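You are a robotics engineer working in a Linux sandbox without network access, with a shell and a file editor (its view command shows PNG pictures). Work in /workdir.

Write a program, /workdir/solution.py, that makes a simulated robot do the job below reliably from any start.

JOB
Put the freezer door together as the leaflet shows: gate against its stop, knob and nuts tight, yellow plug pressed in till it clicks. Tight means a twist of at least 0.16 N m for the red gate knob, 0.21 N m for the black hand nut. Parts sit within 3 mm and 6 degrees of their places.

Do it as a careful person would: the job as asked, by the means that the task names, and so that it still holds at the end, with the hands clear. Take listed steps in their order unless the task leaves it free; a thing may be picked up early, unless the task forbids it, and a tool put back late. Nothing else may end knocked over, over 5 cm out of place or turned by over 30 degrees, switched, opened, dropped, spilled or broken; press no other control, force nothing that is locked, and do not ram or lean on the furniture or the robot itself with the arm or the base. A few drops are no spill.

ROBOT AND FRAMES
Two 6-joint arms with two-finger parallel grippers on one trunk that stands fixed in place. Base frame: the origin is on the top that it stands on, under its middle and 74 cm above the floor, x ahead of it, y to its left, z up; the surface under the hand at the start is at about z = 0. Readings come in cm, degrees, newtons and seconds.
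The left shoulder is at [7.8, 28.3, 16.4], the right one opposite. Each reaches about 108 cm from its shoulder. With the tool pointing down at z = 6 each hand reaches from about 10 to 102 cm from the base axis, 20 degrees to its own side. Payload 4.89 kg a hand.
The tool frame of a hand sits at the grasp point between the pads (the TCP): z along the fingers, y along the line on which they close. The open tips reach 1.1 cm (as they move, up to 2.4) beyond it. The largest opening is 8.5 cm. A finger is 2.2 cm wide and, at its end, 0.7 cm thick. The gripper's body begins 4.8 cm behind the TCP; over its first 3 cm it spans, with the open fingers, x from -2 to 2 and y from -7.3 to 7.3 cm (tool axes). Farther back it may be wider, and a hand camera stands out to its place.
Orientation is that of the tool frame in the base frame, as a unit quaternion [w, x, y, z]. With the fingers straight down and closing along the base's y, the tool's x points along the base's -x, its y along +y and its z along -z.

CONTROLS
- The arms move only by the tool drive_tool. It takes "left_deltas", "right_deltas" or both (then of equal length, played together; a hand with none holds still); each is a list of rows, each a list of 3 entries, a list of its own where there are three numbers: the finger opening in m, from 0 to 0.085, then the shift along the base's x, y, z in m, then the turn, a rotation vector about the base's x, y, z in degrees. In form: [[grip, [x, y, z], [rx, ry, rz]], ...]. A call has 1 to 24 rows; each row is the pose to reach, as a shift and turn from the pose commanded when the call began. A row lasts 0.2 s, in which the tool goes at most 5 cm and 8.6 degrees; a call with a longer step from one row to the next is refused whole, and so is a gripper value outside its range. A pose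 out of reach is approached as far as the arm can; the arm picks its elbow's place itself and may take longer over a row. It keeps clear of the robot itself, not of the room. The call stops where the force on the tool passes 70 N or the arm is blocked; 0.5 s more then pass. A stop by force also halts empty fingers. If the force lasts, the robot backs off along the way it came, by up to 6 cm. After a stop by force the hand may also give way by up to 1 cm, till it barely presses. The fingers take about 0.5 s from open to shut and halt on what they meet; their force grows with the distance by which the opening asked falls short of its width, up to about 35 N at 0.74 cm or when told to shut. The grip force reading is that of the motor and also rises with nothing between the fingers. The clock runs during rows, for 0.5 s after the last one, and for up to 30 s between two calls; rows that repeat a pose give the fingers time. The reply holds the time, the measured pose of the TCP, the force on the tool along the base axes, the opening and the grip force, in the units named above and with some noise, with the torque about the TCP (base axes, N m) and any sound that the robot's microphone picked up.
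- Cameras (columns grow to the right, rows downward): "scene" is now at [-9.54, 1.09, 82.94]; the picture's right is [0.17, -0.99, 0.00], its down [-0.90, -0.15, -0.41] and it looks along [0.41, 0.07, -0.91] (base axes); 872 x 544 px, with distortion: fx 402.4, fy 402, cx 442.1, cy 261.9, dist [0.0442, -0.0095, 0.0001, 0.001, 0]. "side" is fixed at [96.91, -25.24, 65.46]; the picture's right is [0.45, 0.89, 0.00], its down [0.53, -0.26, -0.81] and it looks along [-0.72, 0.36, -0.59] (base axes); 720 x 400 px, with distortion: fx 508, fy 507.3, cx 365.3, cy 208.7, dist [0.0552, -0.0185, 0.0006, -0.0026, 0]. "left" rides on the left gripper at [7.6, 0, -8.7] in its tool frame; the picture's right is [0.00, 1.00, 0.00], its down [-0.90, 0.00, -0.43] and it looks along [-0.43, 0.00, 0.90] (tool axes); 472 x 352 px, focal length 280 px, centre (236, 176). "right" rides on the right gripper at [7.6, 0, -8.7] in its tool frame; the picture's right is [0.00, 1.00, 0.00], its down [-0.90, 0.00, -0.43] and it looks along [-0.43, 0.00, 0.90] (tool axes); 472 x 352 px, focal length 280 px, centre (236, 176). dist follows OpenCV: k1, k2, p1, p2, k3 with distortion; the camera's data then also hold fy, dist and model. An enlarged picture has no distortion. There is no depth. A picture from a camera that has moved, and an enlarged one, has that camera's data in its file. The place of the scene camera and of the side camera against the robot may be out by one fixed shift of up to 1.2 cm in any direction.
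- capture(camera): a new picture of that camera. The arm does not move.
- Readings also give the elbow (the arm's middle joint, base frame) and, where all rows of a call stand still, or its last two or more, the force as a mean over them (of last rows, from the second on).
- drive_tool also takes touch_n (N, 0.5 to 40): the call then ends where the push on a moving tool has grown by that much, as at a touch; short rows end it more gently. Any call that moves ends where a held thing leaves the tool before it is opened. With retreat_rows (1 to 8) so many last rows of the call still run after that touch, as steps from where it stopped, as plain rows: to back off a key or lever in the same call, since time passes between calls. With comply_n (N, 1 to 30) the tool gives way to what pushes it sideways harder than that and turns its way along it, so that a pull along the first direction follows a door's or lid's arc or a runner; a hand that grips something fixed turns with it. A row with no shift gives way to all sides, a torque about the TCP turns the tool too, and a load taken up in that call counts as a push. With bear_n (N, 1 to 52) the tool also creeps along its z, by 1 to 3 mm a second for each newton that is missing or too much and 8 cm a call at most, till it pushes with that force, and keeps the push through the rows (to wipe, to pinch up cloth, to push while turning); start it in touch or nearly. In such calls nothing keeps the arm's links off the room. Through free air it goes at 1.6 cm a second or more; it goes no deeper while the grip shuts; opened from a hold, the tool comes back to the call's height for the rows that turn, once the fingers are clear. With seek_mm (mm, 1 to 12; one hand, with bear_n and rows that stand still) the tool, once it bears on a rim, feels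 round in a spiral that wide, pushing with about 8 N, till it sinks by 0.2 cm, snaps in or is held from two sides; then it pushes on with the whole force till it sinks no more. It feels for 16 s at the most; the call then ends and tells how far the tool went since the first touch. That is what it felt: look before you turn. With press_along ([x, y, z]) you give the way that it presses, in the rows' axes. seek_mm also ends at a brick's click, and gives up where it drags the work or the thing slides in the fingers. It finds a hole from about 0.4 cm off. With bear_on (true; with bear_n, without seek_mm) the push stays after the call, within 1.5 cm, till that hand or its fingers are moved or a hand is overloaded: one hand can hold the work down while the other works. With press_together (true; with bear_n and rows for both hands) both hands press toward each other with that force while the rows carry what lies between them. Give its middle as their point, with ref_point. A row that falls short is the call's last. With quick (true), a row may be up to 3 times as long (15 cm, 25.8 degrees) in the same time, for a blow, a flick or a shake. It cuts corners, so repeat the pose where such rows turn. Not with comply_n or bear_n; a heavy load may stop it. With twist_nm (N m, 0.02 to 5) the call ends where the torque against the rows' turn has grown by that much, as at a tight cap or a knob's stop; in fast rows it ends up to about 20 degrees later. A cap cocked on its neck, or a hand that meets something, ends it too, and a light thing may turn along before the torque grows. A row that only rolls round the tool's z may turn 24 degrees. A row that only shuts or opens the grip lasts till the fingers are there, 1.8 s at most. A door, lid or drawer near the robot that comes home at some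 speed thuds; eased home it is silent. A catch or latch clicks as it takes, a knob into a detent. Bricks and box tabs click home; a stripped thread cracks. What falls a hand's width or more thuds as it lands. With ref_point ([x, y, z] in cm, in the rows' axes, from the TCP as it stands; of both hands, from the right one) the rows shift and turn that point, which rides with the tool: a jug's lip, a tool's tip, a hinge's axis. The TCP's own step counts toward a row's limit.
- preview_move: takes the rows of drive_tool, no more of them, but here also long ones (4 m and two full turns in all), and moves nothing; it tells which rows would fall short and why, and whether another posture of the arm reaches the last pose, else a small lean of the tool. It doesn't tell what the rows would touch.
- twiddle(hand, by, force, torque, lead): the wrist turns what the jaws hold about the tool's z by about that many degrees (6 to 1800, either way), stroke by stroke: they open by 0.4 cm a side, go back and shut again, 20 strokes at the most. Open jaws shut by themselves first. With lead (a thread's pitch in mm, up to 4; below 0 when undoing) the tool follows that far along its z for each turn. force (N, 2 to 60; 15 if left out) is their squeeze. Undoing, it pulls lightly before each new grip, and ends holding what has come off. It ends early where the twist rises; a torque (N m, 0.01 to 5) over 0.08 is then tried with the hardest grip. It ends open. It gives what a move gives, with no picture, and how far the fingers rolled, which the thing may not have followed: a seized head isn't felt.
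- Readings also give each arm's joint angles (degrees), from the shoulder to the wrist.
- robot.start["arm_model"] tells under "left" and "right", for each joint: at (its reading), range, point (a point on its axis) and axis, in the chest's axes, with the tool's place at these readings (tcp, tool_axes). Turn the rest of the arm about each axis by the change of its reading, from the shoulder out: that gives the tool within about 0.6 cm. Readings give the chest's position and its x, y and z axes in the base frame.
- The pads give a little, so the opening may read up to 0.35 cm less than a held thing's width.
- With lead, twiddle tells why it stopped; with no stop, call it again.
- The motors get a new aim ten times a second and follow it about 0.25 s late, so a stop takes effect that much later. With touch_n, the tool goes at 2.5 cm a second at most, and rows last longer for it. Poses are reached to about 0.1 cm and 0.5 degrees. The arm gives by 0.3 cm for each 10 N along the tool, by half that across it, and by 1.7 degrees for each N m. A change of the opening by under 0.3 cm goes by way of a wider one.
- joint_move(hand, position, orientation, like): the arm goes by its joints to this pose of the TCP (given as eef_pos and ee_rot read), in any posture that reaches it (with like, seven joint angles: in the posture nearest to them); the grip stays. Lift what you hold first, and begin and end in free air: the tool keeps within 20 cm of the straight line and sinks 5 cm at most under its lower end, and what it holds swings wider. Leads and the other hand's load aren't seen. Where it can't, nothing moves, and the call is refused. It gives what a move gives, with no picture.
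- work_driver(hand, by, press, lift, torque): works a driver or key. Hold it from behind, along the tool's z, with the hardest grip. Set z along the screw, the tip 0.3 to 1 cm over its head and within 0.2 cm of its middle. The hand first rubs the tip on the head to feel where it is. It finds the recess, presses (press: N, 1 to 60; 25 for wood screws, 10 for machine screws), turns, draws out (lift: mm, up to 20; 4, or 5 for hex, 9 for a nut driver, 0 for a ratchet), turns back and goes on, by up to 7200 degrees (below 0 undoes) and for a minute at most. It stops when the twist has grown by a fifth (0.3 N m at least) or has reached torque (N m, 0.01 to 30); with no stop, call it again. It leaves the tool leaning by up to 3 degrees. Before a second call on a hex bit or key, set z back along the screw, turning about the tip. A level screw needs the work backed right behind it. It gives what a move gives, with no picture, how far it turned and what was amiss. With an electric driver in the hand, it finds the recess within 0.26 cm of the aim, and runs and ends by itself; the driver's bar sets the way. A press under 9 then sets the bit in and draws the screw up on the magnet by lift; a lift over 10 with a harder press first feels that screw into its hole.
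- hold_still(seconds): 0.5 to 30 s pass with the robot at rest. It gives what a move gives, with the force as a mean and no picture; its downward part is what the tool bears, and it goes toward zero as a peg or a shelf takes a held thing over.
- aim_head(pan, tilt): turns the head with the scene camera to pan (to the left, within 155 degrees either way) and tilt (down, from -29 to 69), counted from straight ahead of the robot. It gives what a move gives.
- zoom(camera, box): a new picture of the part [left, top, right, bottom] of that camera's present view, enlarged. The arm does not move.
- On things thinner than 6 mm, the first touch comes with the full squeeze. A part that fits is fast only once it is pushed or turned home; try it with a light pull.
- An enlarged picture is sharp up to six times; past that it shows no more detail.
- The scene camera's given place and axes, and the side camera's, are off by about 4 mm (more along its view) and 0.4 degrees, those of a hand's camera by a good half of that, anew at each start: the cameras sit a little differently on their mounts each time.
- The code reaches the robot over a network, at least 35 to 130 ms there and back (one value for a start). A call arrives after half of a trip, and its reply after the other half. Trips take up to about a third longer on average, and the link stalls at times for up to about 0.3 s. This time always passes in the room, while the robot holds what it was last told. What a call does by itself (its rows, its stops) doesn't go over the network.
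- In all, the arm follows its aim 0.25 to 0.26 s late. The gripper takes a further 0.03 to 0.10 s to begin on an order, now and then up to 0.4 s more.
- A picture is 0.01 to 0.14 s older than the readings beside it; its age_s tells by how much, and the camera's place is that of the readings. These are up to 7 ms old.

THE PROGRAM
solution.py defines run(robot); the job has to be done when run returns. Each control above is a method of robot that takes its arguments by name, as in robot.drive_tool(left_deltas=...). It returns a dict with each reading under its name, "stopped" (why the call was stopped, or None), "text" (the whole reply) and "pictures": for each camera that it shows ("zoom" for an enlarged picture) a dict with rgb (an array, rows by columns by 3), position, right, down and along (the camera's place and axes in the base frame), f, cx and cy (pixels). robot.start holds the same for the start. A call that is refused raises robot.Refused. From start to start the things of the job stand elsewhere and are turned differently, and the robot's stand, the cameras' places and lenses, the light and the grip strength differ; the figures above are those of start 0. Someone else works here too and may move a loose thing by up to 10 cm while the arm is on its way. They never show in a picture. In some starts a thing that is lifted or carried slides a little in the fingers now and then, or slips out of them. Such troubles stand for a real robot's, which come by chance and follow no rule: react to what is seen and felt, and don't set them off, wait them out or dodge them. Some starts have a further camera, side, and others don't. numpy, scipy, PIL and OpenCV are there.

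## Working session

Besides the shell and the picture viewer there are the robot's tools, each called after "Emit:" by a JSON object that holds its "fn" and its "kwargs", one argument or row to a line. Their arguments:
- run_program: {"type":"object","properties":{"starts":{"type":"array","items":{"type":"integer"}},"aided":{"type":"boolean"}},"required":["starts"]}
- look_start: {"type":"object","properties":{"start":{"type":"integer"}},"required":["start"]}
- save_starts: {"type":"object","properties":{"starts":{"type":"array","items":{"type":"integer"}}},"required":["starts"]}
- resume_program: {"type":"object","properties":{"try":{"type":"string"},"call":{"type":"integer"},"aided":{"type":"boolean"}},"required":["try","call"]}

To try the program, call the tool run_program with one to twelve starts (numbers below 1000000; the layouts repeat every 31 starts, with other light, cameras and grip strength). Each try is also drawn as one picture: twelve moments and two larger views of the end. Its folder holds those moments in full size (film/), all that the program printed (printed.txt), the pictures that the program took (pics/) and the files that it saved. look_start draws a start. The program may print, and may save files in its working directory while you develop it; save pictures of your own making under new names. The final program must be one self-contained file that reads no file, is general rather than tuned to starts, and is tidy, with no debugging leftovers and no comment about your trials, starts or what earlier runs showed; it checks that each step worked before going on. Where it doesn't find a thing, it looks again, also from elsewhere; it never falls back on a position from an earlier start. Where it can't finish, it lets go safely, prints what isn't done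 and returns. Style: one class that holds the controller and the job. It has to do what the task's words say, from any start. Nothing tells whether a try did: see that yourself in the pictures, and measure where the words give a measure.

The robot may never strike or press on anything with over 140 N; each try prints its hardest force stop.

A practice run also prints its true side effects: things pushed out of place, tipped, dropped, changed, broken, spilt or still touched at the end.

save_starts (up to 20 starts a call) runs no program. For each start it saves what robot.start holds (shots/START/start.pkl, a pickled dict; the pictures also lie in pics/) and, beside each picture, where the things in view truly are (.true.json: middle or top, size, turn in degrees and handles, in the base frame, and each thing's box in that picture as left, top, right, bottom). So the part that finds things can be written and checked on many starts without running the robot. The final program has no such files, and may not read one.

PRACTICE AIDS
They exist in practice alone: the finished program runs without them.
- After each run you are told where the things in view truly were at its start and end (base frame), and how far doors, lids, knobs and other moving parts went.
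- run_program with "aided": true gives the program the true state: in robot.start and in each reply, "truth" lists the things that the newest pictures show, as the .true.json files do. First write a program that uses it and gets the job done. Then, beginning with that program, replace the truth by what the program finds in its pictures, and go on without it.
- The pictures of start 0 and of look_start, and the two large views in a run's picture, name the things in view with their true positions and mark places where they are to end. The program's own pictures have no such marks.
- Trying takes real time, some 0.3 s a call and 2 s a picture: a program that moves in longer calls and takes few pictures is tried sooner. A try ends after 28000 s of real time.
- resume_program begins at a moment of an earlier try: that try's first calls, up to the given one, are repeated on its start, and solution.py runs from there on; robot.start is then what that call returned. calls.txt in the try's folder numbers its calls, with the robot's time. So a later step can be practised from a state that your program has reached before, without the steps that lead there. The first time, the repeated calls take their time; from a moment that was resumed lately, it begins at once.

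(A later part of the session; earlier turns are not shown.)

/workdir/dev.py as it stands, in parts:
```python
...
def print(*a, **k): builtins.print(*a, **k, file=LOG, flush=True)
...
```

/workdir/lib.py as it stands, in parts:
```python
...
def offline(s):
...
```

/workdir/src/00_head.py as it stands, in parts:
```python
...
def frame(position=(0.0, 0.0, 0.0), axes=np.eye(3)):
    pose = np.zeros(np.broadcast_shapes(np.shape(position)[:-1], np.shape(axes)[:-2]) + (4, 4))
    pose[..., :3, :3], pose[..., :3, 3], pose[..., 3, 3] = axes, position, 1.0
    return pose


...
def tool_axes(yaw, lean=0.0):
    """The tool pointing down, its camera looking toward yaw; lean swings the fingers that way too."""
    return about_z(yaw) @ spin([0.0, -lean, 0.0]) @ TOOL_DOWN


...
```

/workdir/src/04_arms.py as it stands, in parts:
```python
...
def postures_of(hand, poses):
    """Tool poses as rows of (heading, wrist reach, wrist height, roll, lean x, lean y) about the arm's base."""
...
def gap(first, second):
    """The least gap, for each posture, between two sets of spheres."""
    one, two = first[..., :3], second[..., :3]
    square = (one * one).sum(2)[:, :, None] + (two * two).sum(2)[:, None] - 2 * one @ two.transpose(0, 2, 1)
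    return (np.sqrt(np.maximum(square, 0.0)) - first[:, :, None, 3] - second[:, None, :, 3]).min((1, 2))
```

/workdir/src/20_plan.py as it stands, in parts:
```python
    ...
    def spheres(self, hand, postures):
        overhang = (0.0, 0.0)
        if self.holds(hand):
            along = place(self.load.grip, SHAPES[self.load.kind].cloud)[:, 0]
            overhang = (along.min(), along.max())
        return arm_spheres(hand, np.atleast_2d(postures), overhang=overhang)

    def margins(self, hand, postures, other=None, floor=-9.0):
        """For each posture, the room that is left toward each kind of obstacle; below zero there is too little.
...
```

```bash
cd /workdir && cat rep.sh && for s in 1 3 4 5 6 8 9; do echo "== $s"; grep -E "DROP|TROUBLE|NOHOLD|doubt|Stopped|Not |assembled|dropped|BALK" runs/035_start$s/log.txt | cut -c1-210 | head -50; done
```

```text
#!/bin/bash
# ./rep.sh NNN : short report of a batch
cd /workdir; for d in runs/$1_*; do echo "== $d"; grep -E "TROUBLE|BALK|dropped|doubt|noted|Stopped|Not |assembled|Error|survey|DROP" $d/log.txt | cut -c1-${2:-190}; echo "   touches $(grep -c touched $d/log.txt) seeks $(grep -c sought $d/log.txt) multi $(grep -cE 'seated.* [34] s' $d/log.txt) $(grep inspect $d/log.txt | tail -1 | grep -o 't[0-9]* real.*')"; done
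== 1
DROP plan {'neck', 'second nut', 'first nut', 'bar'}
DROP bar from [-13.26  -3.9   12.  ] to [(array([-13.2,  -3.9,   2.3]), 0)]
 185 dropped bar at [26.35  9.69 12.  ] plate [30.58 -3.47]
 185 TROUBLE RuntimeError('the bar slipped out of the fingers') 
   NOHOLD spring left [-0.04 -0.05 -0.06] w 0.01 want 1.44 F [-0.1  0.7  0.8] M [0.03, -0.02, -0.01] err[-0.61  8.11 -0.02] yaw0 tilt0
   BALK the fingers did not close on the spring [13.13  2.22  3.03] at [13.09  2.17  2.97] [-0.1  0.7  0.8] right joints allow a turn about the tool's z of: [170.0, -170.0]
 267 TROUBLE RuntimeError('the fingers did not close on the spring') 
DROP first nut from [ 5.32 -4.54 12.4 ] to [(array([14.8, -8.4,  0.9]), 0), (array([36.9, 11.3,  0.9]), 0)]
 366 dropped nut at [26.08 -8.88 12.39] plate [30.5  -3.45]
 366 TROUBLE RuntimeError('the nut slipped out of the fingers') 
DROP second nut from [ 2.06  5.49 12.09] to [(array([ 5.3, -4.7,  7.3]), 0), (array([2.7, 6.6, 2.6]), 180)]
 463 dropped nut at [35.99 -5.49 12.09] plate [30.45 -3.5 ]
 463 TROUBLE RuntimeError('the nut slipped out of the fingers') 
DROP neck from [ 0.36  9.99 11.44] to [(array([ 0.4, 10. ,  4.1]), 0)]
 648 dropped neck at [40.42 -3.61 11.44] plate [30.42 -3.46]
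 648 TROUBLE RuntimeError('the neck slipped out of the fingers') 
The door is assembled.
== 3
DROP plan {'neck', 'second nut', 'first nut', 'knob'}
DROP knob from [ 4.94  3.74 12.18] to [(array([ 29.2, -21.9,   1.5]), 90)]
 133 dropped knob at [ 32.77 -12.5   12.18] plate [29.49 -7.24]
 133 TROUBLE RuntimeError('the knob slipped out of the fingers') 
   BALK the left arm has no clear way [21.5  50.47 26.  ] at [43.46 38.49 25.93] [0.2 0.8 0. ] left joints allow a turn about the tool's z of: [280.0, -70.0]
 212 TROUBLE RuntimeError('the knob is not in sight') 
   BALK the left arm has no clear way [21.5  50.47 26.  ] at [43.47 38.38 26.01] [-0.7 -0.7  0.3] left joints allow a turn about the tool's z of: [280.0, -70.0]
 291 TROUBLE RuntimeError('the knob is not in sight') 
   BALK the left arm has no clear way [21.5  50.47 26.  ] at [43.42 38.45 25.99] [ 0.1  0.9 -0.4] left joints allow a turn about the tool's z of: [280.0, -70.0]
 372 TROUBLE RuntimeError('the knob is not in sight') 
   BALK the left arm has no clear way [21.5  50.47 26.  ] at [43.42 38.49 26.05] [-0.1  0.8 -0.2] left joints allow a turn about the tool's z of: [280.0, -70.0]
 452 TROUBLE RuntimeError('the knob is not in sight') 
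   BALK the left arm has no clear way [21.5  50.47 26.  ] at [43.49 38.5  26.07] [-0.6 -0.5  0.9] left joints allow a turn about the tool's z of: [280.0, -70.0]
 532 TROUBLE RuntimeError('the knob is not in sight') 
 617 TROUBLE RuntimeError('the knob is not in sight') 
   BALK the left arm falls short [21.5  50.47 26.  ] at [22.84 50.52 26.01] [ 0.8 -0.4  0.2] left hand out of reach, approached as far as the arm can: row 17 (row 17: the arm would meet the robot's body; short 
 696 TROUBLE RuntimeError('the knob is not in sight') 
   BALK the left arm has no clear way [21.5  50.47 26.  ] at [43.48 38.47 25.96] [ 0.3 -0.5  0.6] left joints allow a turn about the tool's z of: [280.0, -70.0]
 772 TROUBLE RuntimeError('the knob is not in sight') 
   BALK the left arm has no clear way [21.5  50.47 26.  ] at [43.58 38.45 26.06] [ 0.8 -0.1  0.2] left joints allow a turn about the tool's z of: [280.0, -70.0]
   BALK the right arm falls short [ 21.5  -50.47  26.  ] at [ 22.65 -50.67  25.84] [-0.7 -0.4  0. ] right hand out of reach, approached as far as the arm can: row 9 (row 9: the arm would meet the robot's body; 
 848 TROUBLE RuntimeError('the knob is not in sight') 
Stopped: the knob is not in sight.
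Not done: knob, bar, first spring, second spring, first nut, second nut, chute, neck, plug
== 4
DROP plan {'neck', 'second spring', 'chute', 'gate'}
  56 TROUBLE RuntimeError('the seal is about to slip out') 
DROP gate from [ 0.26 -3.62 11.83] to [(array([-0. , -3.3,  4.4]), 0)]
 133 dropped gate at [23.    5.79 11.83] plate [23.21  2.15]
 133 TROUBLE RuntimeError('the gate slipped out of the fingers') 
 189 dropped gate at [39.01 17.85 11.68] plate [23.21  2.15]
 189 TROUBLE RuntimeError('the gate slipped out of the fingers') 
DROP second spring from [ 6.49  1.5  12.38] to [(array([6.5, 1.5, 2.7]), 0), (array([ 5.4, -4.8,  5.4]), 0)]
 401 dropped spring at [16.71  0.8  12.36] plate [23.21  2.21]
 401 TROUBLE RuntimeError('the spring slipped out of the fingers') 
DROP chute from [-4.41  8.91 10.46] to [(array([-4.5,  8.8,  4.2]), 0)]
 637 dropped chute at [27.45 -6.75 10.46] plate [23.19  2.21]
 637 TROUBLE RuntimeError('the chute slipped out of the fingers') 
DROP neck from [-3.06 -4.86 11.36] to [(array([ 0.4, -3.7,  6.5]), 90)]
 723 dropped neck at [26.41  7.01 11.34] plate [23.21  2.25]
 723 TROUBLE RuntimeError('the neck slipped out of the fingers') 
   BALK the right arm falls short [ 21.5  -50.47  26.  ] at [ 22.81 -50.74  26.09] [-0.8 -0.2  0. ] right hand out of reach, approached as far as the arm can: row 20 (row 20: the arm would meet the robot's body
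 802 doubt   neck [ 6.77 -3.15  2.14]
   BALK the left arm has no clear way [21.5  50.47 26.  ] at [43.12 38.39 25.85] [-0.5  0.2  0.3] left joints allow a turn about the tool's z of: [280.0, -70.0]
 875 TROUBLE RuntimeError('the neck is not in sight') 
   BALK the left arm falls short [21.5  50.47 26.  ] at [22.63 50.83 25.83] [-0.3 -0.3  0.5] left hand out of reach, approached as far as the arm can: row 10 (row 10: the arm would meet the robot's body; short 
 954 doubt   neck [ 6.76 -3.16  2.14]
1033 TROUBLE RuntimeError('the neck is not in sight') 
1114 doubt   neck [ 6.76 -3.15  2.14]
   BALK the right arm falls short [ 21.5  -50.47  26.  ] at [ 22.78 -50.66  26.  ] [-0.8 -1.  -0.4] right hand out of reach, approached as far as the arm can: row 20 (row 20: the arm would meet the robot's body
1191 TROUBLE RuntimeError('the neck is not in sight') 
   BALK the right arm falls short [  8.4  -11.05  67.8 ] at [ 22.79 -50.66  26.  ] [ 0.3 -0.5 -0.1] right hand out of reach, approached as far as the arm can: row 1 (row 1: the arm would meet the robot's body; 
1195 TROUBLE RuntimeError('the right arm falls short') 
   BALK the right arm falls short [  8.4  -11.05  67.8 ] at [ 22.79 -50.66  26.  ] [ 0.5  0.8 -0.3] right hand out of reach, approached as far as the arm can: row 1 (row 1: the arm would meet the robot's body; 
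   BALK the left arm has no clear way [21.5  50.47 26.  ] at [43.45 38.44 26.05] [-1.1 -0.6 -0.5] left joints allow a turn about the tool's z of: [280.0, -70.0]
1273 doubt   neck [ 6.76 -3.16  2.14]
   BALK the left arm falls short [21.5  50.47 26.  ] at [22.64 50.74 26.34] [-0.2 -0.5  0.9] left hand out of reach, approached as far as the arm can: row 16 (row 16: the arm would meet the robot's body; short 
1350 TROUBLE RuntimeError('the neck is not in sight') 
   BALK the left arm has no clear way [ 8.4  11.05 67.8 ] at [21.74 50.39 25.94] [ 0.1  0.2 -0.1] right joints allow a turn about the tool's z of: [70.0, -280.0]
1446 doubt   neck [ 6.77 -3.15  2.14]
   BALK the right arm falls short [ 21.5  -50.47  26.  ] at [ 22.68 -50.69  25.9 ] [ 0.   0.2 -0.7] right hand out of reach, approached as far as the arm can: row 9 (row 9: the arm would meet the robot's body; 
1527 TROUBLE RuntimeError('the neck is not in sight') 
1626 doubt   neck [ 6.76 -3.15  2.14]
1709 TROUBLE RuntimeError('the neck is not in sight') 
   BALK the left arm falls short [21.5  50.47 26.  ] at [22.95 50.8  25.97] [ 0.  -0.2 -0.2] left hand out of reach, approached as far as the arm can: row 10 (row 10: the arm would meet the robot's body; short 
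   BALK the right arm has no clear way [ 21.5  -50.47  26.  ] at [ 43.4  -38.48  26.27] [-0.3  1.   0. ] left joints allow a turn about the tool's z of: [170.0, -170.0]
1785 doubt   neck [ 6.76 -3.16  2.14]
1865 TROUBLE RuntimeError('the neck is not in sight') 
1946 doubt   neck [ 6.76 -3.15  2.14]
   BALK the left arm falls short [21.5  50.47 26.  ] at [22.55 50.74 25.98] [-1.   0.5 -0.1] left hand out of reach, approached as far as the arm can: row 10 (row 10: the arm would meet the robot's body; short 
2021 TROUBLE RuntimeError('the neck is not in sight') 
Stopped: the neck is not in sight.
Not done: neck, plug
== 5
DROP plan {'first nut', 'chute', 'second nut', 'second spring'}
DROP second spring from [14.6  -2.72 11.97] to [(array([14.5, -2.7,  1. ]), 0), (array([ 5.3, -4.7,  5.4]), 0)]
 260 dropped spring at [46.53 -0.89 12.01] plate [31.74 -0.52]
 260 TROUBLE RuntimeError('the spring slipped out of the fingers') 
   NOHOLD nut left [0.07 0.02 0.04] w 0.0 want 3.15 F [-0.5 -0.1  0.2] M [-0.02, 0.01, 0.0] err[-7.14 -2.84 -0.01] yaw-0 tilt0
   BALK the fingers did not close on the nut [ 31.06 -33.04   2.74] at [ 31.13 -33.02   2.78] [-0.5 -0.1  0.2] left joints allow a turn about the tool's z of: [180.0, -160.0]
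 311 TROUBLE RuntimeError('the fingers did not close on the nut') 
DROP first nut from [ 5.21 -4.53 12.47] to [(array([ 8.9, -1.8,  2.6]), 0), (array([  3. , -36.8,   0.9]), 0)]
 336 dropped nut at [37.55 -4.25 12.46] plate [31.74 -0.52]
 336 TROUBLE RuntimeError('the nut slipped out of the fingers') 
DROP second nut from [-5.37 -4.68 12.37] to [(array([ 5.3, -4.8,  7.3]), 0), (array([-9.4, -9.2,  1.2]), 37)]
 470 dropped nut at [27.19 -5.96 12.37] plate [31.75 -0.5 ]
 470 TROUBLE RuntimeError('the nut slipped out of the fingers') 
   NOHOLD nut left [ 0.04 -0.17  0.89] w 4.62 want 3.15 F [ 0.9 -1.2  1.2] M [0.05, -0.02, 0.01] err[-0.08 -0.17  0.19] yaw-6 tilt37
   BALK the fingers did not close on the nut [ 23.8  -11.19   2.97] at [ 23.84 -11.36   3.86] [ 0.9 -1.2  1.2] right joints allow a turn about the tool's z of: [170.0, -170.0]
 496 TROUBLE RuntimeError('the fingers did not close on the nut') 
DROP chute from [-7.98 -2.78 10.33] to [(array([-7. ,  3.5,  3.2]), 96)]
 616 dropped chute at [24.23 -4.42 10.32] plate [31.71 -0.49]
 616 TROUBLE RuntimeError('the chute slipped out of the fingers') 
 652 dropped chute at [25.36 -0.54 14.33] plate [31.71 -0.49]
 652 TROUBLE RuntimeError('the chute slipped out of the fingers') 
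 677 doubt   chute [24.48 -0.58  3.3 ]
The door is assembled.
== 6
DROP plan {'first spring', 'second nut', 'bar', 'seal'}
DROP seal from [ 9.7  -2.68 11.69] to [(array([ 9.6, -1.9,  2.5]), 0)]
  56 dropped seal at [ 32.4  -15.04  11.68] plate [34.41 -5.2 ]
  56 TROUBLE RuntimeError('the seal slipped out of the fingers') 
DROP bar from [ 7.29  3.03 11.85] to [(array([7.6, 3.2, 3. ]), 11)]
 260 dropped bar at [ 38.04 -12.2   11.87] plate [34.46 -5.16]
 260 TROUBLE RuntimeError('the bar slipped out of the fingers') 
DROP first spring from [-6.59 -8.65 12.13] to [(array([20.4, 10.2,  1. ]), 0), (array([-6.6, -8.7,  2.7]), 0)]
 353 dropped spring at [25.31  0.77 12.13] plate [34.43 -5.15]
 353 TROUBLE RuntimeError('the spring slipped out of the fingers') 
DROP second nut from [11.13  9.48 12.34] to [(array([ 5.3, -4.8,  7.3]), 0), (array([11.1,  9.2,  0.9]), 180)]
 561 dropped nut at [ 44.52 -15.65  12.34] plate [34.33 -5.16]
 561 TROUBLE RuntimeError('the nut slipped out of the fingers') 
The door is assembled.
== 8
DROP plan {'seal', 'second nut', 'gate', 'first nut'}
DROP seal from [ 3.99  1.31 11.44] to [(array([4.1, 2.4, 3.3]), 19)]
  56 dropped seal at [30.38 -3.78 11.43] plate [29.17  0.24]
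  56 TROUBLE RuntimeError('the seal slipped out of the fingers') 
   NOHOLD gate left [-0.07 -0.13 -0.1 ] w 0.02 want 3.2 F [ 0.4  0.4 -1. ] M [-0.01, -0.02, 0.0] err[-7.53 -1.82 -0.  ] yaw-2 tilt0
   BALK the fingers did not close on the gate [21.02 27.22  3.14] at [20.95 27.09  3.04] [ 0.4  0.4 -1. ] right joints allow a turn about the tool's z of: [80.0, -260.0]
 138 TROUBLE RuntimeError('the fingers did not close on the gate') 
DROP gate from [ 9.58 -6.75 12.17] to [(array([ 9.5, -6.4,  3.5]), 0)]
 162 dropped gate at [22.15 -9.13 12.16] plate [29.15  0.27]
 162 TROUBLE RuntimeError('the gate slipped out of the fingers') 
 219 dropped gate at [18.15 21.   11.79] plate [29.15  0.27]
 219 TROUBLE RuntimeError('the gate slipped out of the fingers') 
 368 dropped bar at [ 23.99 -42.11  12.53] plate [29.16  0.27]
 368 TROUBLE RuntimeError('the bar slipped out of the fingers') 
 393 dropped bar at [ 22.18 -39.61  12.21] plate [29.16  0.27]
 393 TROUBLE RuntimeError('the bar slipped out of the fingers') 
DROP first nut from [-10.93   8.11  12.17] to [(array([25.8,  4. ,  0.9]), 0), (array([-5.8,  5.9,  2.6]), 180)]
 500 dropped nut at [37.52 10.99 12.17] plate [29.18  0.23]
 500 TROUBLE RuntimeError('the nut slipped out of the fingers') 
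DROP second nut from [-5.44 -4.96 12.42] to [(array([-6.8, -7.9,  2.6]), 180), (array([ 5.3, -4.8,  7.3]), 0)]
 660 dropped nut at [24.33  5.84 12.41] plate [29.12  0.29]
 660 TROUBLE RuntimeError('the nut slipped out of the fingers') 
The door is assembled.
== 9
DROP plan {'first spring', 'second nut', 'first nut', 'chute'}
DROP first spring from [-0.34 12.15 11.93] to [(array([-6.9, 19.2,  0.7]), 90), (array([31.5, -6.1,  1. ]), 0)]
 223 dropped spring at [42.16 -5.74 11.97] plate [30.01 -6.  ]
 223 TROUBLE RuntimeError('the spring slipped out of the fingers') 
   NOHOLD spring left [-0.02  0.11  2.  ] w 3.44 want 1.95 F [ 0.4 -0.3  1.1] M [0.01, -0.02, -0.02] err[-16.91  -4.13   1.86] yaw0 tilt90
 304 doubt   spring [32.25 -4.29  2.37]
   BALK the fingers did not close on the spring [33.06 -3.36  4.41] at [33.04 -3.25  6.41] [ 0.4 -0.3  1.1] right joints allow a turn about the tool's z of: [330.0, -20.0]
 304 TROUBLE RuntimeError('the fingers did not close on the spring') 
 379 doubt   spring [32.23 -7.23  2.74]
   BALK the right arm falls short [ 21.5  -50.47  26.  ] at [ 22.77 -50.8   25.85] [ 0.9 -0.1  0.8] right hand out of reach, approached as far as the arm can: row 11 (row 11: the arm would meet the robot's body
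DROP first nut from [-10.96  -9.79  12.  ] to [(array([29.5,  8.6,  0.9]), 0), (array([-15.1,  -1.6,   0.9]), 180)]
 540 dropped nut at [20.23  4.89 12.  ] plate [30.01 -6.05]
 540 TROUBLE RuntimeError('the nut slipped out of the fingers') 
(300 F1 g16 M-0.01) (600 F0 g16 M-0.02) (900 F0 g16 M-0.02) (1200 F1 g15 M-0.01) (1500 F5 g18 M0.01) (1800 F1 g15 M-0.02) (2100 F4 g16 M0.00) (2400 F5 g16 M0.02) (2700 F5 g16 M-0.01) (3000 F3 g15 M-0.02) (3300 
   NOHOLD nut left [ 0.13 -0.21  0.09] w 2.4 want 3.15 F [ 2.5 -7.   5.9] M [-0.05, -0.02, 0.01] err[ 0.01 -0.12  0.66] yaw12 tilt175
 634 TROUBLE RuntimeError('the nut is no longer in its seat') 
   BALK the right arm falls short [ 21.5  -50.47  26.  ] at [ 22.85 -50.76  25.81] [-0.2  1.  -0.1] right hand out of reach, approached as far as the arm can: row 11 (row 11: the arm would meet the robot's body
   NOHOLD nut left [ 0.04  0.01 -0.01] w 0.0 want 3.15 F [ 0.1 -0.6  0. ] M [-0.04, 0.0, -0.01] err[-5.23  0.54 -0.01] yaw-0 tilt180
   BALK the fingers did not close on the nut [ 26.67 -23.54   2.73] at [ 26.71 -23.53   2.72] [ 0.1 -0.6  0. ] right joints allow a turn about the tool's z of: [70.0, -270.0]
 745 TROUBLE RuntimeError('the fingers did not close on the nut') 
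DROP second nut from [-5.39 -5.18 12.66] to [(array([-5.5,  0.6,  2.6]), 180), (array([ 5.3, -4.8,  7.3]), 0)]
 890 dropped nut at [24.77 -0.63 12.66] plate [29.92 -6.  ]
 890 TROUBLE RuntimeError('the nut slipped out of the fingers') 
DROP chute from [  2.11 -11.1   10.33] to [(array([  2.3, -15.1,   0.9]), 90)]
1052 dropped chute at [18.88 -8.01 10.31] plate [29.95 -6.03]
1052 TROUBLE RuntimeError('the chute slipped out of the fingers') 
The door is assembled.
```

```bash
cd /workdir && cat lib.py | head -70; cat t_plate.py; cat t_sets.py; sed -n '/DROP neck/,$p' runs/035_start4/log.txt | cut -c1-200 | head -30; sed -n '/DROP first nut/,/DROP second nut/p' runs/035_start9/log.txt | cut -c1-200 | head -60
```

```text
import glob,pickle,time,sys,json
exec(''.join(open(f).read() for f in sorted(glob.glob('/workdir/src/[0-8]*.py'))))
np.set_printoptions(precision=2, suppress=True, linewidth=170)
def true_pose(t):
    k=t['name'].split()[-1]; c=np.array([*t['centre'][:2],0.])
    if k=='plate': return k,frame(c+about_z(t['yaw'])@[1.2,0,0],about_z(t['yaw']))
    if k=='leaflet': a=t['yaw']+90; return k,frame(c-9.65*about_z(a)[:,0],about_z(a))
    return k,frame(c,about_z(t['yaw']))
def offline(s):
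    from truth import truth
    st=pickle.load(open(f'/workdir/shots/{s}/start.pkl','rb')); j=DoorAssembler(Record(start=st))
    j.leaflet=None
    for t in truth(s):
        k,P=true_pose(t)
        if k=='plate': j.plate=P
        elif k=='leaflet': j.leaflet=P
        elif k!='carton': j.loose.append(Record(kind=k,pose=P,on_mat=True))
    if j.leaflet is None: j.leaflet=find_leaflet([j.first_picture()])
    return j
def load(f):
    f=f.replace('.jpg','.pkl'); d=pickle.load(open(f,'rb')); d['blocked']=(cv2.imdecode(d['blocked'],0)>0).astype(np.uint8)*255
    p=Record(**d,rgb=cv2.imread(f.replace('.pkl','.jpg'))[:,:,::-1].copy(),file=f); p.mat=mat_tone(p); return p
def ortho(p,x=(-45,95),y=(-100,100),res=.25,z=0,grid=10):
    X,Y=np.meshgrid(np.arange(x[1],x[0],-res),np.arange(y[1],y[0],-res),indexing='ij'); q=project(p,np.stack([X,Y,z+0*X],2)).astype(np.float32)
    rgb=p.rgb.copy(); rgb[p.blocked>0]//=2
    o=cv2.remap(rgb,q[...,0],q[...,1],cv2.INTER_LINEAR)[:,:,::-1].copy()
    if grid: o[(np.abs(wrap(X,grid))<res*1.1)&(np.abs(wrap(Y,grid))<res*1.1)]=(0,255,255)
    return o
def draw(p,things,im=None,col=(0,255,255),sc=1):
    if im is None:
        im=p.rgb[:,:,::-1].copy(); im[p.blocked>0]//=2; im=cv2.resize(im,None,fx=sc,fy=sc,interpolation=cv2.INTER_CUBIC)
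    for t in things:
        for u in (edge_pixels(p,SHAPES[t.kind],t.pose)[1]+.5)*sc-.5:
            if np.abs(u).max()<5000: cv2.circle(im,(int(u[0]*16),int(u[1]*16)),12,col,-1,cv2.LINE_AA,4)
    return im
def perr(kind,A,B):
    per=PARTS[kind].period; return (A-B)[:2,3],(wrap(yaw_of(A)-yaw_of(B),per) if per else 0.)
from lib import *
import os
sets=pickle.load(open('sets.pkl','rb'))
def borne(guess,plate,things):
    cloud=place(guess.pose,SHAPES[guess.kind].cloud); over=norm((cloud-plate[:3,3])[:,:2],axis=1)<12
    low=(cloud[:,2]-PLATE_TOP*over).min(); pts=np.vstack([place(t.pose,SHAPES[t.kind].cloud) for t in things])
    return low,norm(cloud[::5,None]-pts,axis=2).min()
for i in map(int,sys.argv[1:]):
    F,kind,t=sets[i]; P=[load(f) for f in F]; p=P[-1]; plate=p.plate
    things=[Record(kind='plate',pose=plate)]+[Record(kind=q.kind,pose=plate@q.pose) for q in p.fitted]; st=STEPS[len(p.fitted)]
    for mode in '0':
        V=[without_edges(v,things[1-int(mode):]) for v in P]; t0=time.time(); R=on_plate(V,kind,plate,st.seat,points_of(things))
        e=[99 if t is None else norm(place(r.pose,SHAPES[kind].cloud).min(0)/2+place(r.pose,SHAPES[kind].cloud).max(0)/2-t['centre']) for r in R]
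        print(i,mode,kind,t and t['tilt'],*['| %s e%.1f t%.0f s%.2f b%.1f/%.1f'%('*' if x<1 else ' ',x,tilt_of(r.pose),r.score,*borne(r,plate,things)) for x,r in zip(e,R[:3])],'%.0fs'%(time.time()-t0),flush=True)
from lib import *
sets=[]
for d in sorted(glob.glob('runs/034_*')):
    F=sorted(glob.glob(d+'/p*.pkl')); seen=[]
    for i,f in enumerate(F):
        if '_scene_' in f and not f.endswith('_.pkl') and i+4<len(F) and all('_scene_' not in g for g in F[i+1:i+5]):
            P=[pickle.load(open(g,'rb')) for g in F[i+1:i+5]]; p=P[-1]; kind=p['tag']
            if any(norm(q['tools'][q['cam']][:2,3]-p['plate'][:2,3])>1 for q in P): continue
            T=[t for t in p['truth'] if t['name'].endswith(kind)]
            fit_=[(p['plate']@q.pose)[:2,3] for q in p['fitted'] if q.kind==kind]
            T=[t for t in T if norm(np.array(t['centre'][:2])-p['plate'][:2,3])<19 and all(norm(np.array(t['centre'][:2])-c)>.8 for c in fit_)]
            key=(kind,len(p['fitted']),tuple(np.round(T[0]['centre'])) if T else None)
            if key in seen: continue
            seen.append(key); sets.append((F[i+1:i+5],kind,T[0] if T else None))
            print(len(sets)-1,d[5:],F[i+1][-22:],kind,len(p['fitted']),T and (place(inv(p['plate']),np.array(T[0]['centre'])).round(1),T[0]['tilt']))
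pickle.dump(sets,open('sets.pkl','wb'))
DROP neck from [-3.06 -4.86 11.36] to [(array([ 0.4, -3.7,  6.5]), 90)]
 723 dropped neck at [26.41  7.01 11.34] plate [23.21  2.25]
 723 TROUBLE RuntimeError('the neck slipped out of the fingers') 
   PREVIEW left hand would fall short: row 9 (row 9: the arm would meet the robot's body; short by 1.3 cm and 0.0 degrees; another posture of the arm reaches the last pose)
   PREVIEW left hand would fall short: row 3, 4, 5, 6, 7, 8, 9, 10, 11, 12, 13, 14, 15, 16, 17, 18, 19, 20 (row 3: the arm would meet the robot's body; short by 2.6 cm and 9.0 degrees; another posture
   PREVIEW left hand would fall short: row 1, 2, 3, 4, 5, 6, 7, 8, 9, 10, 11, 12, 13, 14, 15, 16, 17, 18, 19, 20 (row 1: the arm would meet the robot's body; short by 2.0 cm and 5.0 degrees; another p
   PREVIEW right hand would fall short: row 9 (row 9: the arm would meet the robot's body; short by 1.2 cm and 0.0 degrees; another posture of the arm reaches the last pose)
   PREVIEW right hand would fall short: row 11 (row 11: the arm would meet the robot's body; short by 1.3 cm and 0.0 degrees; another posture of the arm reaches the last pose)
   802 drive r  t1275 [22.81, -50.74, 26.09] yaw-114.7 F [-0.8, -0.2, 0.0] M [-0.01, 0.02, -0.01] w 8.49 0.1 right hand out of reach, approached as far as the arm can: row 20 (row 20: the arm would me
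   BALK the right arm falls short [ 21.5  -50.47  26.  ] at [ 22.81 -50.74  26.09] [-0.8 -0.2  0. ] right hand out of reach, approached as far as the arm can: row 20 (row 20: the arm would meet the ro
right joints allow a turn about the tool's z of: [130.0
 802 noted   neck s0.22 [ 6.73 -0.74  2.14] tilt90 mat err[-16.17  -6.74  -4.36] yaw0 tilt90
 802 doubt   neck [ 6.77 -3.15  2.14]
   PREVIEW left hand would fall short: row 9 (row 9: the arm would meet the robot's body; short by 1.3 cm and 0.0 degrees; no clear posture reaches the last pose from here; it does with the tool turne
   PREVIEW left hand would fall short: row 10 (row 10: the arm would meet the robot's body; short by 1.2 cm and 0.0 degrees; no clear posture reaches the last pose from here; it does with the tool tur
   PREVIEW left hand would fall short: row 16 (row 16: the arm would meet the robot's body; short by 1.1 cm and 3.0 degrees; no clear posture reaches the last pose from here; it does with the tool tur
   PREVIEW left hand would fall short: row 17 (row 17: the arm would meet the robot's body; short by 1.1 cm and 3.0 degrees; no clear posture reaches the last pose from here; it does with the tool tur
   PREVIEW left hand would fall short: row 11 (row 11: the arm would meet the robot's body; short by 0.6 cm and 1.0 degrees; no clear posture reaches the last pose from here; it does with the tool tur
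   PREVIEW left hand would fall short: row 9, 10 (row 9: the arm would meet the robot's body; short by 0.4 cm and 1.0 degrees; no clear posture reaches the last pose from here; it does with the tool t
   BALK the left arm has no clear way [21.5  50.47 26.  ] at [43.12 38.39 25.85] [-0.5  0.2  0.3] left joints allow a turn about the tool's z of: [280.0, -70.0]

 875 TROUBLE RuntimeError('the neck is not in sight') 
   PREVIEW left hand would fall short: row 9 (row 9: the arm would meet the robot's body; short by 1.5 cm and 0.0 degrees; another posture of the arm reaches the last pose)
   925 drive l  t1447 [22.63, 50.83, 25.83] yaw124.8 F [-0.3, -0.3, 0.5] M [0.0, 0.0, -0.01] w 8.53 0.0 left hand out of reach, approached as far as the arm can: row 10 (row 10: the arm would meet the
   BALK the left arm falls short [21.5  50.47 26.  ] at [22.63 50.83 25.83] [-0.3 -0.3  0.5] left hand out of reach, approached as far as the arm can: row 10 (row 10: the arm would meet the robot's bo
left joints allow a turn about the tool's z of: [220.0, 
   PREVIEW left hand would fall short: row 1, 2, 3, 4, 5, 6, 7, 8, 9, 10, 11, 12, 13, 14, 15, 16, 17, 18, 19, 20 (row 1: the arm would meet the robot's body; short by 2.3 cm and 8.0 degrees; another p
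 954 noted   neck s0.22 [ 6.73 -0.74  2.14] tilt90 mat err[-16.18  -6.74  -4.36] yaw0 tilt90
 954 doubt   neck [ 6.76 -3.16  2.14]
   PREVIEW left hand would fall short: row 3, 4, 5, 6, 7, 8, 9, 10, 11, 12, 13, 14, 15, 16, 17, 18, 19, 20 (row 3: the arm would meet the robot's body; short by 2.5 cm and 8.0 degrees; another posture
DROP first nut from [-10.96  -9.79  12.  ] to [(array([29.5,  8.6,  0.9]), 0), (array([-15.1,  -1.6,   0.9]), 180)]
 540 dropped nut at [20.23  4.89 12.  ] plate [30.01 -6.05]
 540 TROUBLE RuntimeError('the nut slipped out of the fingers') 
 553 noted   nut s0.45 [28.61  9.24  0.89] tilt180 mat err[ 0.21  0.24 -0.01] yaw-2 tilt180
 556 look    s0.39 a0.71 v0.60 [28.4   8.99] err[-0.   -0.01 -0.01] yaw-0 tilt180
 559 look    s0.47 a0.83 v0.66 [28.4   9.05] err[ 0.    0.05 -0.01] yaw2 tilt180
 559 PICK nut left lean0 w3.1 tilt0 
 566 gripped a0.60 [-0.02  0.01  0.  ] g27 err[ 0.02  0.05 -0.01] yaw2 tilt180
 570 load    [z 0.58 a0.63] a0.60 v0.76 d [-0.09 -0.    0.68] [-0.02  0.22  0.02] w 3.18 err[ 0.06 -0.11  0.01] yaw2 tilt180
 570 plate   a0.98 v0.28 moved [0.02 0.02] -0.12
 574 touched [ 0.04 -0.09  0.99] z7.39 [ 0.1 -0.2 -0.2]
 575 sought  [ 0.02  0.05 -0.56] z5.84 [-0.9 -0.6 -0.1] : it sank and bears again, or is held from two sides; the commanded pose is now th
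(300 F1 g16 M-0.01) (600 F0 g16 M-0.02) (900 F0 g16 M-0.02) (1200 F1 g15 M-0.01) (1500 F5 g18 M0.01) (1800 F1 g15 M-0.02) (2100 F4 g16 M0.00) (2400 F5 g16 M0.02) (2700 F5 g16 M-0.01) (3000 F3 g15 M-0.
   NOHOLD nut left [ 0.13 -0.21  0.09] w 2.4 want 3.15 F [ 2.5 -7.   5.9] M [-0.05, -0.02, 0.01] err[ 0.01 -0.12  0.66] yaw12 tilt175
 634 TROUBLE RuntimeError('the nut is no longer in its seat') 
   PREVIEW right hand would fall short: row 9 (row 9: the arm would meet the robot's body; short by 1.2 cm and 0.0 degrees; another posture of the arm reaches the last pose)
   704 drive r  t1200 [22.85, -50.76, 25.81] yaw-120.0 F [-0.2, 1.0, -0.1] M [-0.01, -0.01, -0.01] w 8.51 0.1 right hand out of reach, approached as far as the arm can: row 11 (row 11: the arm would m
   BALK the right arm falls short [ 21.5  -50.47  26.  ] at [ 22.85 -50.76  25.81] [-0.2  1.  -0.1] right hand out of reach, approached as far as the arm can: row 11 (row 11: the arm would meet the ro
right joints allow a turn about the tool's z of: [120.0
 704 noted   nut s0.47 [ 25.24 -11.28   6.81] tilt3 plate err[ 0.04  0.02 -0.49] yaw-1 tilt180
   PREVIEW right hand would fall short: row 1, 2, 3, 4, 5, 6, 7, 8, 9, 10, 11, 12, 13, 14, 15, 16, 17, 18, 19, 20 (row 1: the arm would meet the robot's body; short by 1.3 cm and 8.0 degrees; another 
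 708 PICK nut right lean0 w3.1 tilt3 shift
 716 gripped a0.58 [-0.07 -0.   -0.  ] g27 err[-0.05 -0.02 -0.49] yaw0 tilt180
 733 look    s0.61 a0.76 v1.00 [ 26.87 -23.87] err[-0.03 -0.07 -0.01] yaw-0 tilt180
 738 look    s0.63 a0.70 v1.00 [ 26.87 -23.86] err[-0.03 -0.06 -0.01] yaw1 tilt180
 738 PICK nut right lean30 w3.1 tilt180 shift
   NOHOLD nut left [ 0.04  0.01 -0.01] w 0.0 want 3.15 F [ 0.1 -0.6  0. ] M [-0.04, 0.0, -0.01] err[-5.23  0.54 -0.01] yaw-0 tilt180
   BALK the fingers did not close on the nut [ 26.67 -23.54   2.73] at [ 26.71 -23.53   2.72] [ 0.1 -0.6  0. ] right joints allow a turn about the tool's z of: [70.0, -270.0]

 745 TROUBLE RuntimeError('the fingers did not close on the nut') 
 755 look    s0.68 a0.74 v1.00 [ 32.1  -24.43] err[-0.   -0.03 -0.01] yaw-1 tilt180
 758 look    s0.65 a0.66 v1.00 [ 32.12 -24.45] err[ 0.02 -0.05 -0.01] yaw-1 tilt180
 758 PICK nut left lean30 w3.1 tilt180 shift
 766 gripped a0.69 [-0.14 -0.04  0.08] g26 err[ 0.03 -0.03 -0.01] yaw-1 tilt180
 781 look    s0.51 a0.69 v1.00 [ 33.84 -25.94] err[-0.08 -0.11  0.11] yaw-1 tilt90
 787 look    s0.58 a0.72 v1.00 [ 33.81 -25.98] err[-0.12 -0.13  0.11] yaw-1 tilt90
 787 PICK nut left lean30 w3.1 tilt90 shift
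 795 gripped a0.72 [-0.11 -0.03  0.07] g27 err[-0.17 -0.13  0.01] yaw-16 tilt90
 810 look    s0.85 a0.94 v1.00 [ 33.03 -27.  ] err[ 0.03 -0.   -0.01] yaw-1 tilt0
 813 look    s0.85 a0.95 v1.00 [ 33.05 -27.04] err[ 0.05 -0.04 -0.01] yaw-0 tilt0
 813 PICK nut right lean0 w3.1 tilt0 
 821 gripped a1.00 [-0.06 -0.02  0.  ] g27 err[ 0.05  0.02 -0.01] yaw-1 tilt0
 825 load    [z 0.01 a1.00] a1.00 v0.76 d [-0.06  0.01  0.11] [ 0.01  0.56 -0.  ] w 3.18 err[ 0.13  0.07 -0.06] yaw-0 tilt0
 825 plate   a0.86 v0.34 moved [-0.01  0.03] -0.02
 829 touched [ 0.04 -0.07  1.57] z7.97 [0.  1.1 0.7]
 830 sought  [0.   0.03 0.74] z7.14 [0.2 0.6 0.6] ): it sank and bears again, or is held from two sides; the commanded pose is now t
(300 F4 g17 M0.04) (600 F6 g17 M0.03) (900 F8 g18 M-0.02) (1200 F6 g17 M-0.01) (1500 F6 g17 M0.06) (1800 F4 g17 M0.02) (2100 F5 g17 M0.01) (2164 F2 g17 M-0.18)  873 twists  [0.   0.16 0.18 0.22 0.17 0
 877 plate   a0.93 v0.43 moved [-0.1 -0. ] 0.04
 877 inspect first nut err[ 0.01  0.01 -0.01] yaw30 tilt0  t1499 real2261
 877 seated  first nut 1 s0.74 a0.89 v1.00 [-0.04 -0.02  0.  ] tilt0.0
 880 look    s0.86 a0.95 v1.00 [ 38.62 -35.59] err[ 0.02  0.01 -0.01] yaw-0 tilt0
 880 PICK nut right lean0 w3.1 tilt0 
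 886 gripped a1.00 [-0.07  0.01 -0.  ] g26 err[ 0.    0.04 -0.01] yaw-0 tilt2
DROP second nut from [-5.39 -5.18 12.66] to [(array([-5.5,  0.6,  2.6]), 180), (array([ 5.3, -4.8,  7.3]), 0)]
```

View /workdir/runs/035_start4/film.png

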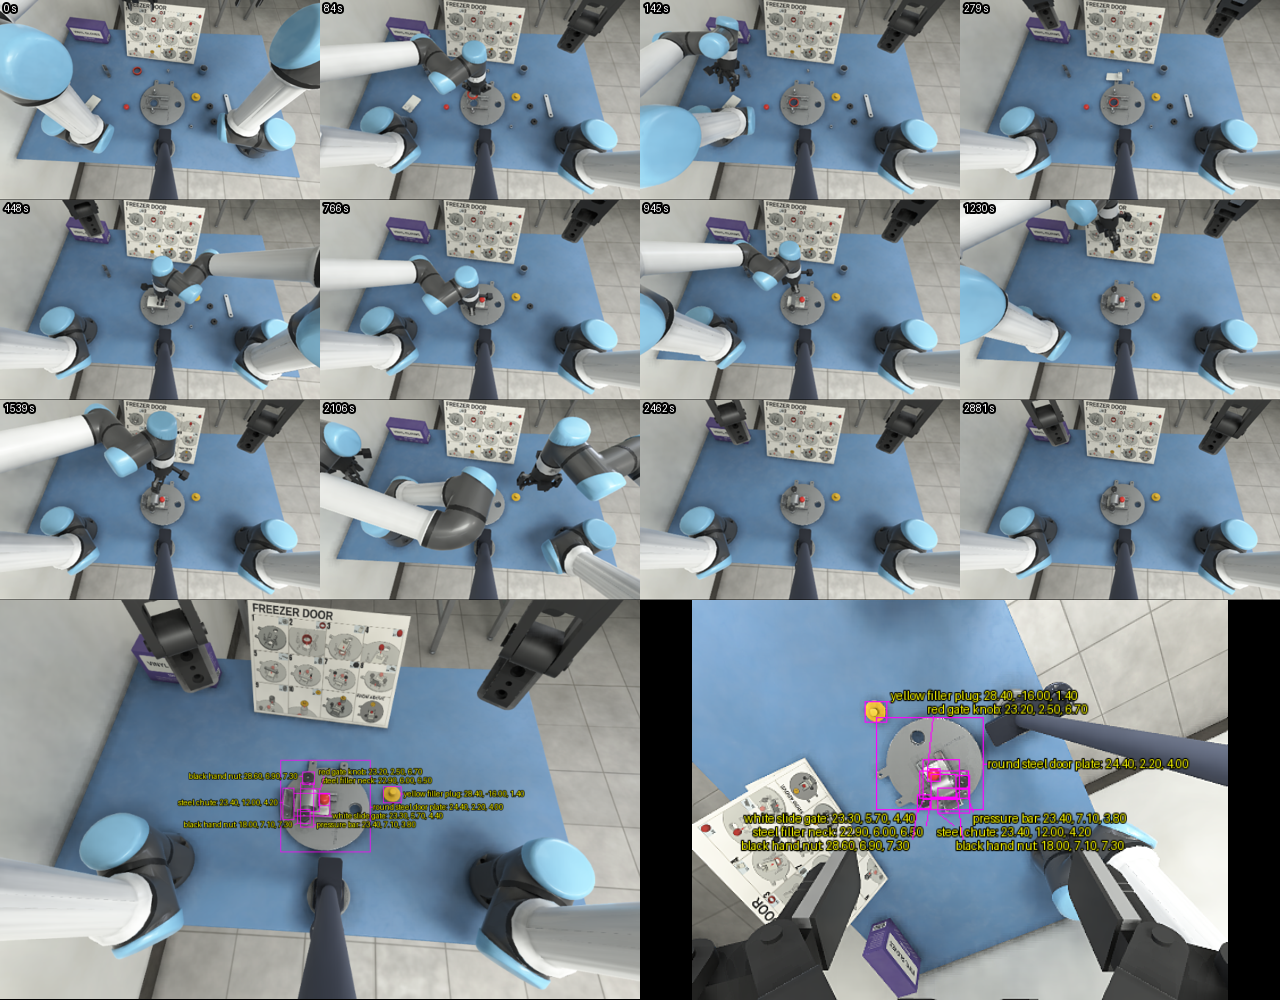

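```bash
cd /workdir && cp sets.pkl sets34.pkl && sed -i 's/runs\/034_\*/runs\/03[45]_*/' t_sets.py && ./py t_sets.py | cut -c1-150; cat > t_x.py <<'EOF'
from lib import *
j=offline(4); j.ends=np.array([-70.,70])
for h,p,yaw in (('left',[22.8,50.7,26],120),('left',[21.5,50.47,26],120),('left',[25,50.47,26],120)):
    q=postures_of(h,frame(p,tool_axes(yaw))[None]); print(q,j.margins(h,q))
    arm=j.spheres(h,q)[0]
    for a in arm:
        print('  ',a,{b:round(float(gap(arm[a],arm[b])[0]),1) for b in arm if b!=a})
EOF
./py t_x.py; cat t_body2.py | head -40
```

```text
0 034_start1 rt1/p025_right_bar.pkl bar 3 (array([-13.5,  -4. ,   2.3]), 0)
1 034_start1 rt1/p047_right_nut.pkl nut 6 (array([17.9,  1.2,  1.6]), 90)
2 034_start3 t3/p022_right_knob.pkl knob 2 (array([4.8, 3.8, 3.2]), 0)
3 034_start3 rt3/p051_right_nut.pkl nut 6 (array([14.1,  9. ,  0.9]), 180)
4 034_start3 rt3/p097_right_nut.pkl nut 7 (array([9.3, 4.1, 2.6]), 180)
5 034_start3 t3/p117_right_neck.pkl neck 9 (array([ 1.6, -7.5,  6.3]), 33)
6 034_start4 rt4/p019_left_gate.pkl gate 1 (array([ 0. , -3.3,  4.4]), 0)
7 034_start5 /p035_right_spring.pkl spring 5 (array([13.8, -2.5,  1. ]), 0)
8 034_start5 rt5/p052_right_nut.pkl nut 6 (array([ 8.3, -4.2,  2.9]), 38)
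9 034_start6 t6/p013_right_seal.pkl seal 0 (array([ 9.6, -1.9,  2.5]), 0)
10 034_start6 t6/p020_right_seal.pkl seal 0 []
11 034_start6 rt6/p044_right_bar.pkl bar 3 (array([7.7, 2.8, 3. ]), 11)
12 034_start6 /p056_right_spring.pkl spring 4 (array([-6.6, -9. ,  2.7]), 0)
13 034_start6 rt6/p077_right_nut.pkl nut 7 []
14 034_start8 rt8/p016_left_seal.pkl seal 0 (array([4.4, 1.8, 3.3]), 161)
15 034_start8 rt8/p030_left_gate.pkl gate 1 (array([ 9.4, -6.9,  3.5]), 0)
16 034_start8 8/p053_left_spring.pkl spring 4 (array([ 8.5, -5.5,  2.4]), 90)
17 034_start9 t9/p020_right_gate.pkl gate 1 (array([-0. , -3.1,  4.4]), 0)
18 035_start1 rt1/p025_right_bar.pkl bar 3 (array([-13.2,  -3.9,   2.3]), 0)
19 035_start1 rt1/p057_right_nut.pkl nut 7 (array([2.7, 6.6, 2.6]), 180)
20 035_start1 t1/p077_right_neck.pkl neck 9 (array([ 0.4, 10. ,  4.1]), 0)
21 035_start3 t3/p022_right_knob.pkl knob 2 []
22 035_start4 rt4/p022_left_gate.pkl gate 1 (array([-0. , -3.3,  4.4]), 0)
23 035_start4 rt4/p030_left_gate.pkl gate 1 (array([-17.1,  -6.1,   2.6]), 19)
24 035_start4 4/p054_left_spring.pkl spring 5 (array([6.5, 1.5, 2.7]), 0)
25 035_start4 t4/p074_left_chute.pkl chute 8 (array([-4.5,  8.8,  4.2]), 0)
26 035_start4 rt4/p086_left_neck.pkl neck 9 (array([ 0.4, -3.7,  6.5]), 90)
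27 035_start5 rt5/p045_right_nut.pkl nut 6 (array([ 8.9, -1.8,  2.6]), 0)
28 035_start5 5/p069_right_chute.pkl chute 8 (array([-7. ,  3.5,  3.2]), 96)
29 035_start5 5/p075_right_chute.pkl chute 8 (array([-6.8, -1.6,  4.3]), 66)
30 035_start6 t6/p013_right_seal.pkl seal 0 (array([ 9.6, -1.9,  2.5]), 0)
31 035_start6 rt6/p035_right_bar.pkl bar 3 (array([7.6, 3.2, 3. ]), 11)
32 035_start6 /p047_right_spring.pkl spring 4 (array([-6.6, -8.7,  2.7]), 0)
33 035_start8 rt8/p013_left_seal.pkl seal 0 (array([4.1, 2.4, 3.3]), 19)
34 035_start8 rt8/p028_left_gate.pkl gate 1 (array([ 9.5, -6.4,  3.5]), 0)
35 035_start8 art8/p065_left_nut.pkl nut 6 (array([-5.8,  5.9,  2.6]), 180)
36 035_start8 art8/p081_left_nut.pkl nut 7 (array([-6.8, -7.9,  2.6]), 180)
37 035_start9 /p031_right_spring.pkl spring 4 []
38 035_start9 rt9/p065_right_nut.pkl nut 6 (array([ 5.3, -4.8,  7.3]), 180)
39 035_start9 rt9/p087_right_nut.pkl nut 7 (array([-5.5,  0.6,  2.6]), 180)
[[72.47 13.36 50.2  47.53  0.   -0.  ]] [[ 4.16 15.78  8.03  9.51 82.56  0.53 31.25  9.1  64.36 26.75 32.95 99.  ]]
   shoulder {'upper arm': -9.1, 'forearm': 20.1, 'wrist': 21.9, 'hand': 9.1, 'fingers': 7.2, 'load': 8.5}
   upper arm {'shoulder': -9.1, 'forearm': -9.8, 'wrist': 19.8, 'hand': 10.3, 'fingers': 8.2, 'load': 9.2}
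   forearm {'shoulder': 20.1, 'upper arm': -9.8, 'wrist': -6.4, 'hand': 8.1, 'fingers': 21.2, 'load': 25.8}
   wrist {'shoulder': 21.9, 'upper arm': 19.8, 'forearm': -6.4, 'hand': -6.4, 'fingers': 17.7, 'load': 21.2}
   hand {'shoulder': 9.1, 'upper arm': 10.3, 'forearm': 8.1, 'wrist': -6.4, 'fingers': -0.3, 'load': 4.4}
   fingers {'shoulder': 7.2, 'upper arm': 8.2, 'forearm': 21.2, 'wrist': 17.7, 'hand': -0.3, 'load': 0.9}
   load {'shoulder': 8.5, 'upper arm': 9.2, 'forearm': 25.8, 'wrist': 21.2, 'hand': 4.4, 'fingers': 0.9}
[[78.   11.51 50.2  42.    0.   -0.  ]] [[ 2.88 15.74  6.47  9.46 82.15  0.5  31.36  9.33 63.59 26.75 32.95 99.  ]]
   shoulder {'upper arm': -9.1, 'forearm': 20.1, 'wrist': 21.8, 'hand': 8.2, 'fingers': 5.9, 'load': 7.0}
   upper arm {'shoulder': -9.1, 'forearm': -9.8, 'wrist': 19.7, 'hand': 9.5, 'fingers': 7.0, 'load': 7.7}
   forearm {'shoulder': 20.1, 'upper arm': -9.8, 'wrist': -6.4, 'hand': 8.1, 'fingers': 21.2, 'load': 25.8}
   wrist {'shoulder': 21.8, 'upper arm': 19.7, 'forearm': -6.4, 'hand': -6.4, 'fingers': 17.7, 'load': 21.2}
   hand {'shoulder': 8.2, 'upper arm': 9.5, 'forearm': 8.1, 'wrist': -6.4, 'fingers': -0.3, 'load': 4.4}
   fingers {'shoulder': 5.9, 'upper arm': 7.0, 'forearm': 21.2, 'wrist': 17.7, 'hand': -0.3, 'load': 0.9}
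   load {'shoulder': 7.0, 'upper arm': 7.7, 'forearm': 25.8, 'wrist': 21.2, 'hand': 4.4, 'fingers': 0.9}
[[64.13 15.91 50.2  55.87  0.   -0.  ]] [[ 6.07 15.97 10.27  9.68 82.69  2.1  31.44  9.33 66.05 26.75 32.95 99.  ]]
   shoulder {'upper arm': -9.1, 'forearm': 20.3, 'wrist': 22.3, 'hand': 10.5, 'fingers': 9.1, 'load': 10.8}
   upper arm {'shoulder': -9.1, 'forearm': -9.8, 'wrist': 20.0, 'hand': 11.6, 'fingers': 10.0, 'load': 11.5}
   forearm {'shoulder': 20.3, 'upper arm': -9.8, 'wrist': -6.4, 'hand': 8.1, 'fingers': 21.3, 'load': 25.8}
   wrist {'shoulder': 22.3, 'upper arm': 20.0, 'forearm': -6.4, 'hand': -6.4, 'fingers': 17.6, 'load': 21.2}
   hand {'shoulder': 10.5, 'upper arm': 11.6, 'forearm': 8.1, 'wrist': -6.4, 'fingers': -0.3, 'load': 4.4}
   fingers {'shoulder': 9.1, 'upper arm': 10.0, 'forearm': 21.3, 'wrist': 17.6, 'hand': -0.3, 'load': 0.9}
   load {'shoulder': 10.8, 'upper arm': 11.5, 'forearm': 25.8, 'wrist': 21.2, 'hand': 4.4, 'fingers': 0.9}
from lib import *
rows=pickle.load(open('body.pkl','rb'))
for d,h,T,O,w,s,txt in rows:
    o=OTHER[h]; q=postures_of(o,O[None])[0]; m=np.array([1,SIDE[o],1]); n=int(d.split('start')[1])
    st=pickle.load(open(f'shots/{n}/start.pkl','rb'))
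    loc=about_z(-q[0])@(T[:3,3]-[BASE_X,BASE_Y*SIDE[o],0])*m
    print(d[5:],h[0],T[:3,3]*m,'short',s,'other',(q[:3]*[SIDE[o],1,1]).round(),'in its frame',loc.round(1),'pan',st['head pan, tilt'][0]*SIDE[o],'yaw%.0f'%(yaw_of(T)*SIDE[o]), 'roll%.0f'%postures_of(h,T[None])[0,3])
o=pickle.load(open('runs/032_start0/probe.pkl','rb'))
for a in o:
    if 'body' in a[4]: print(a[:2],float(a[2]),float(a[3]),a[4][a[4].find('('):][:200])
```

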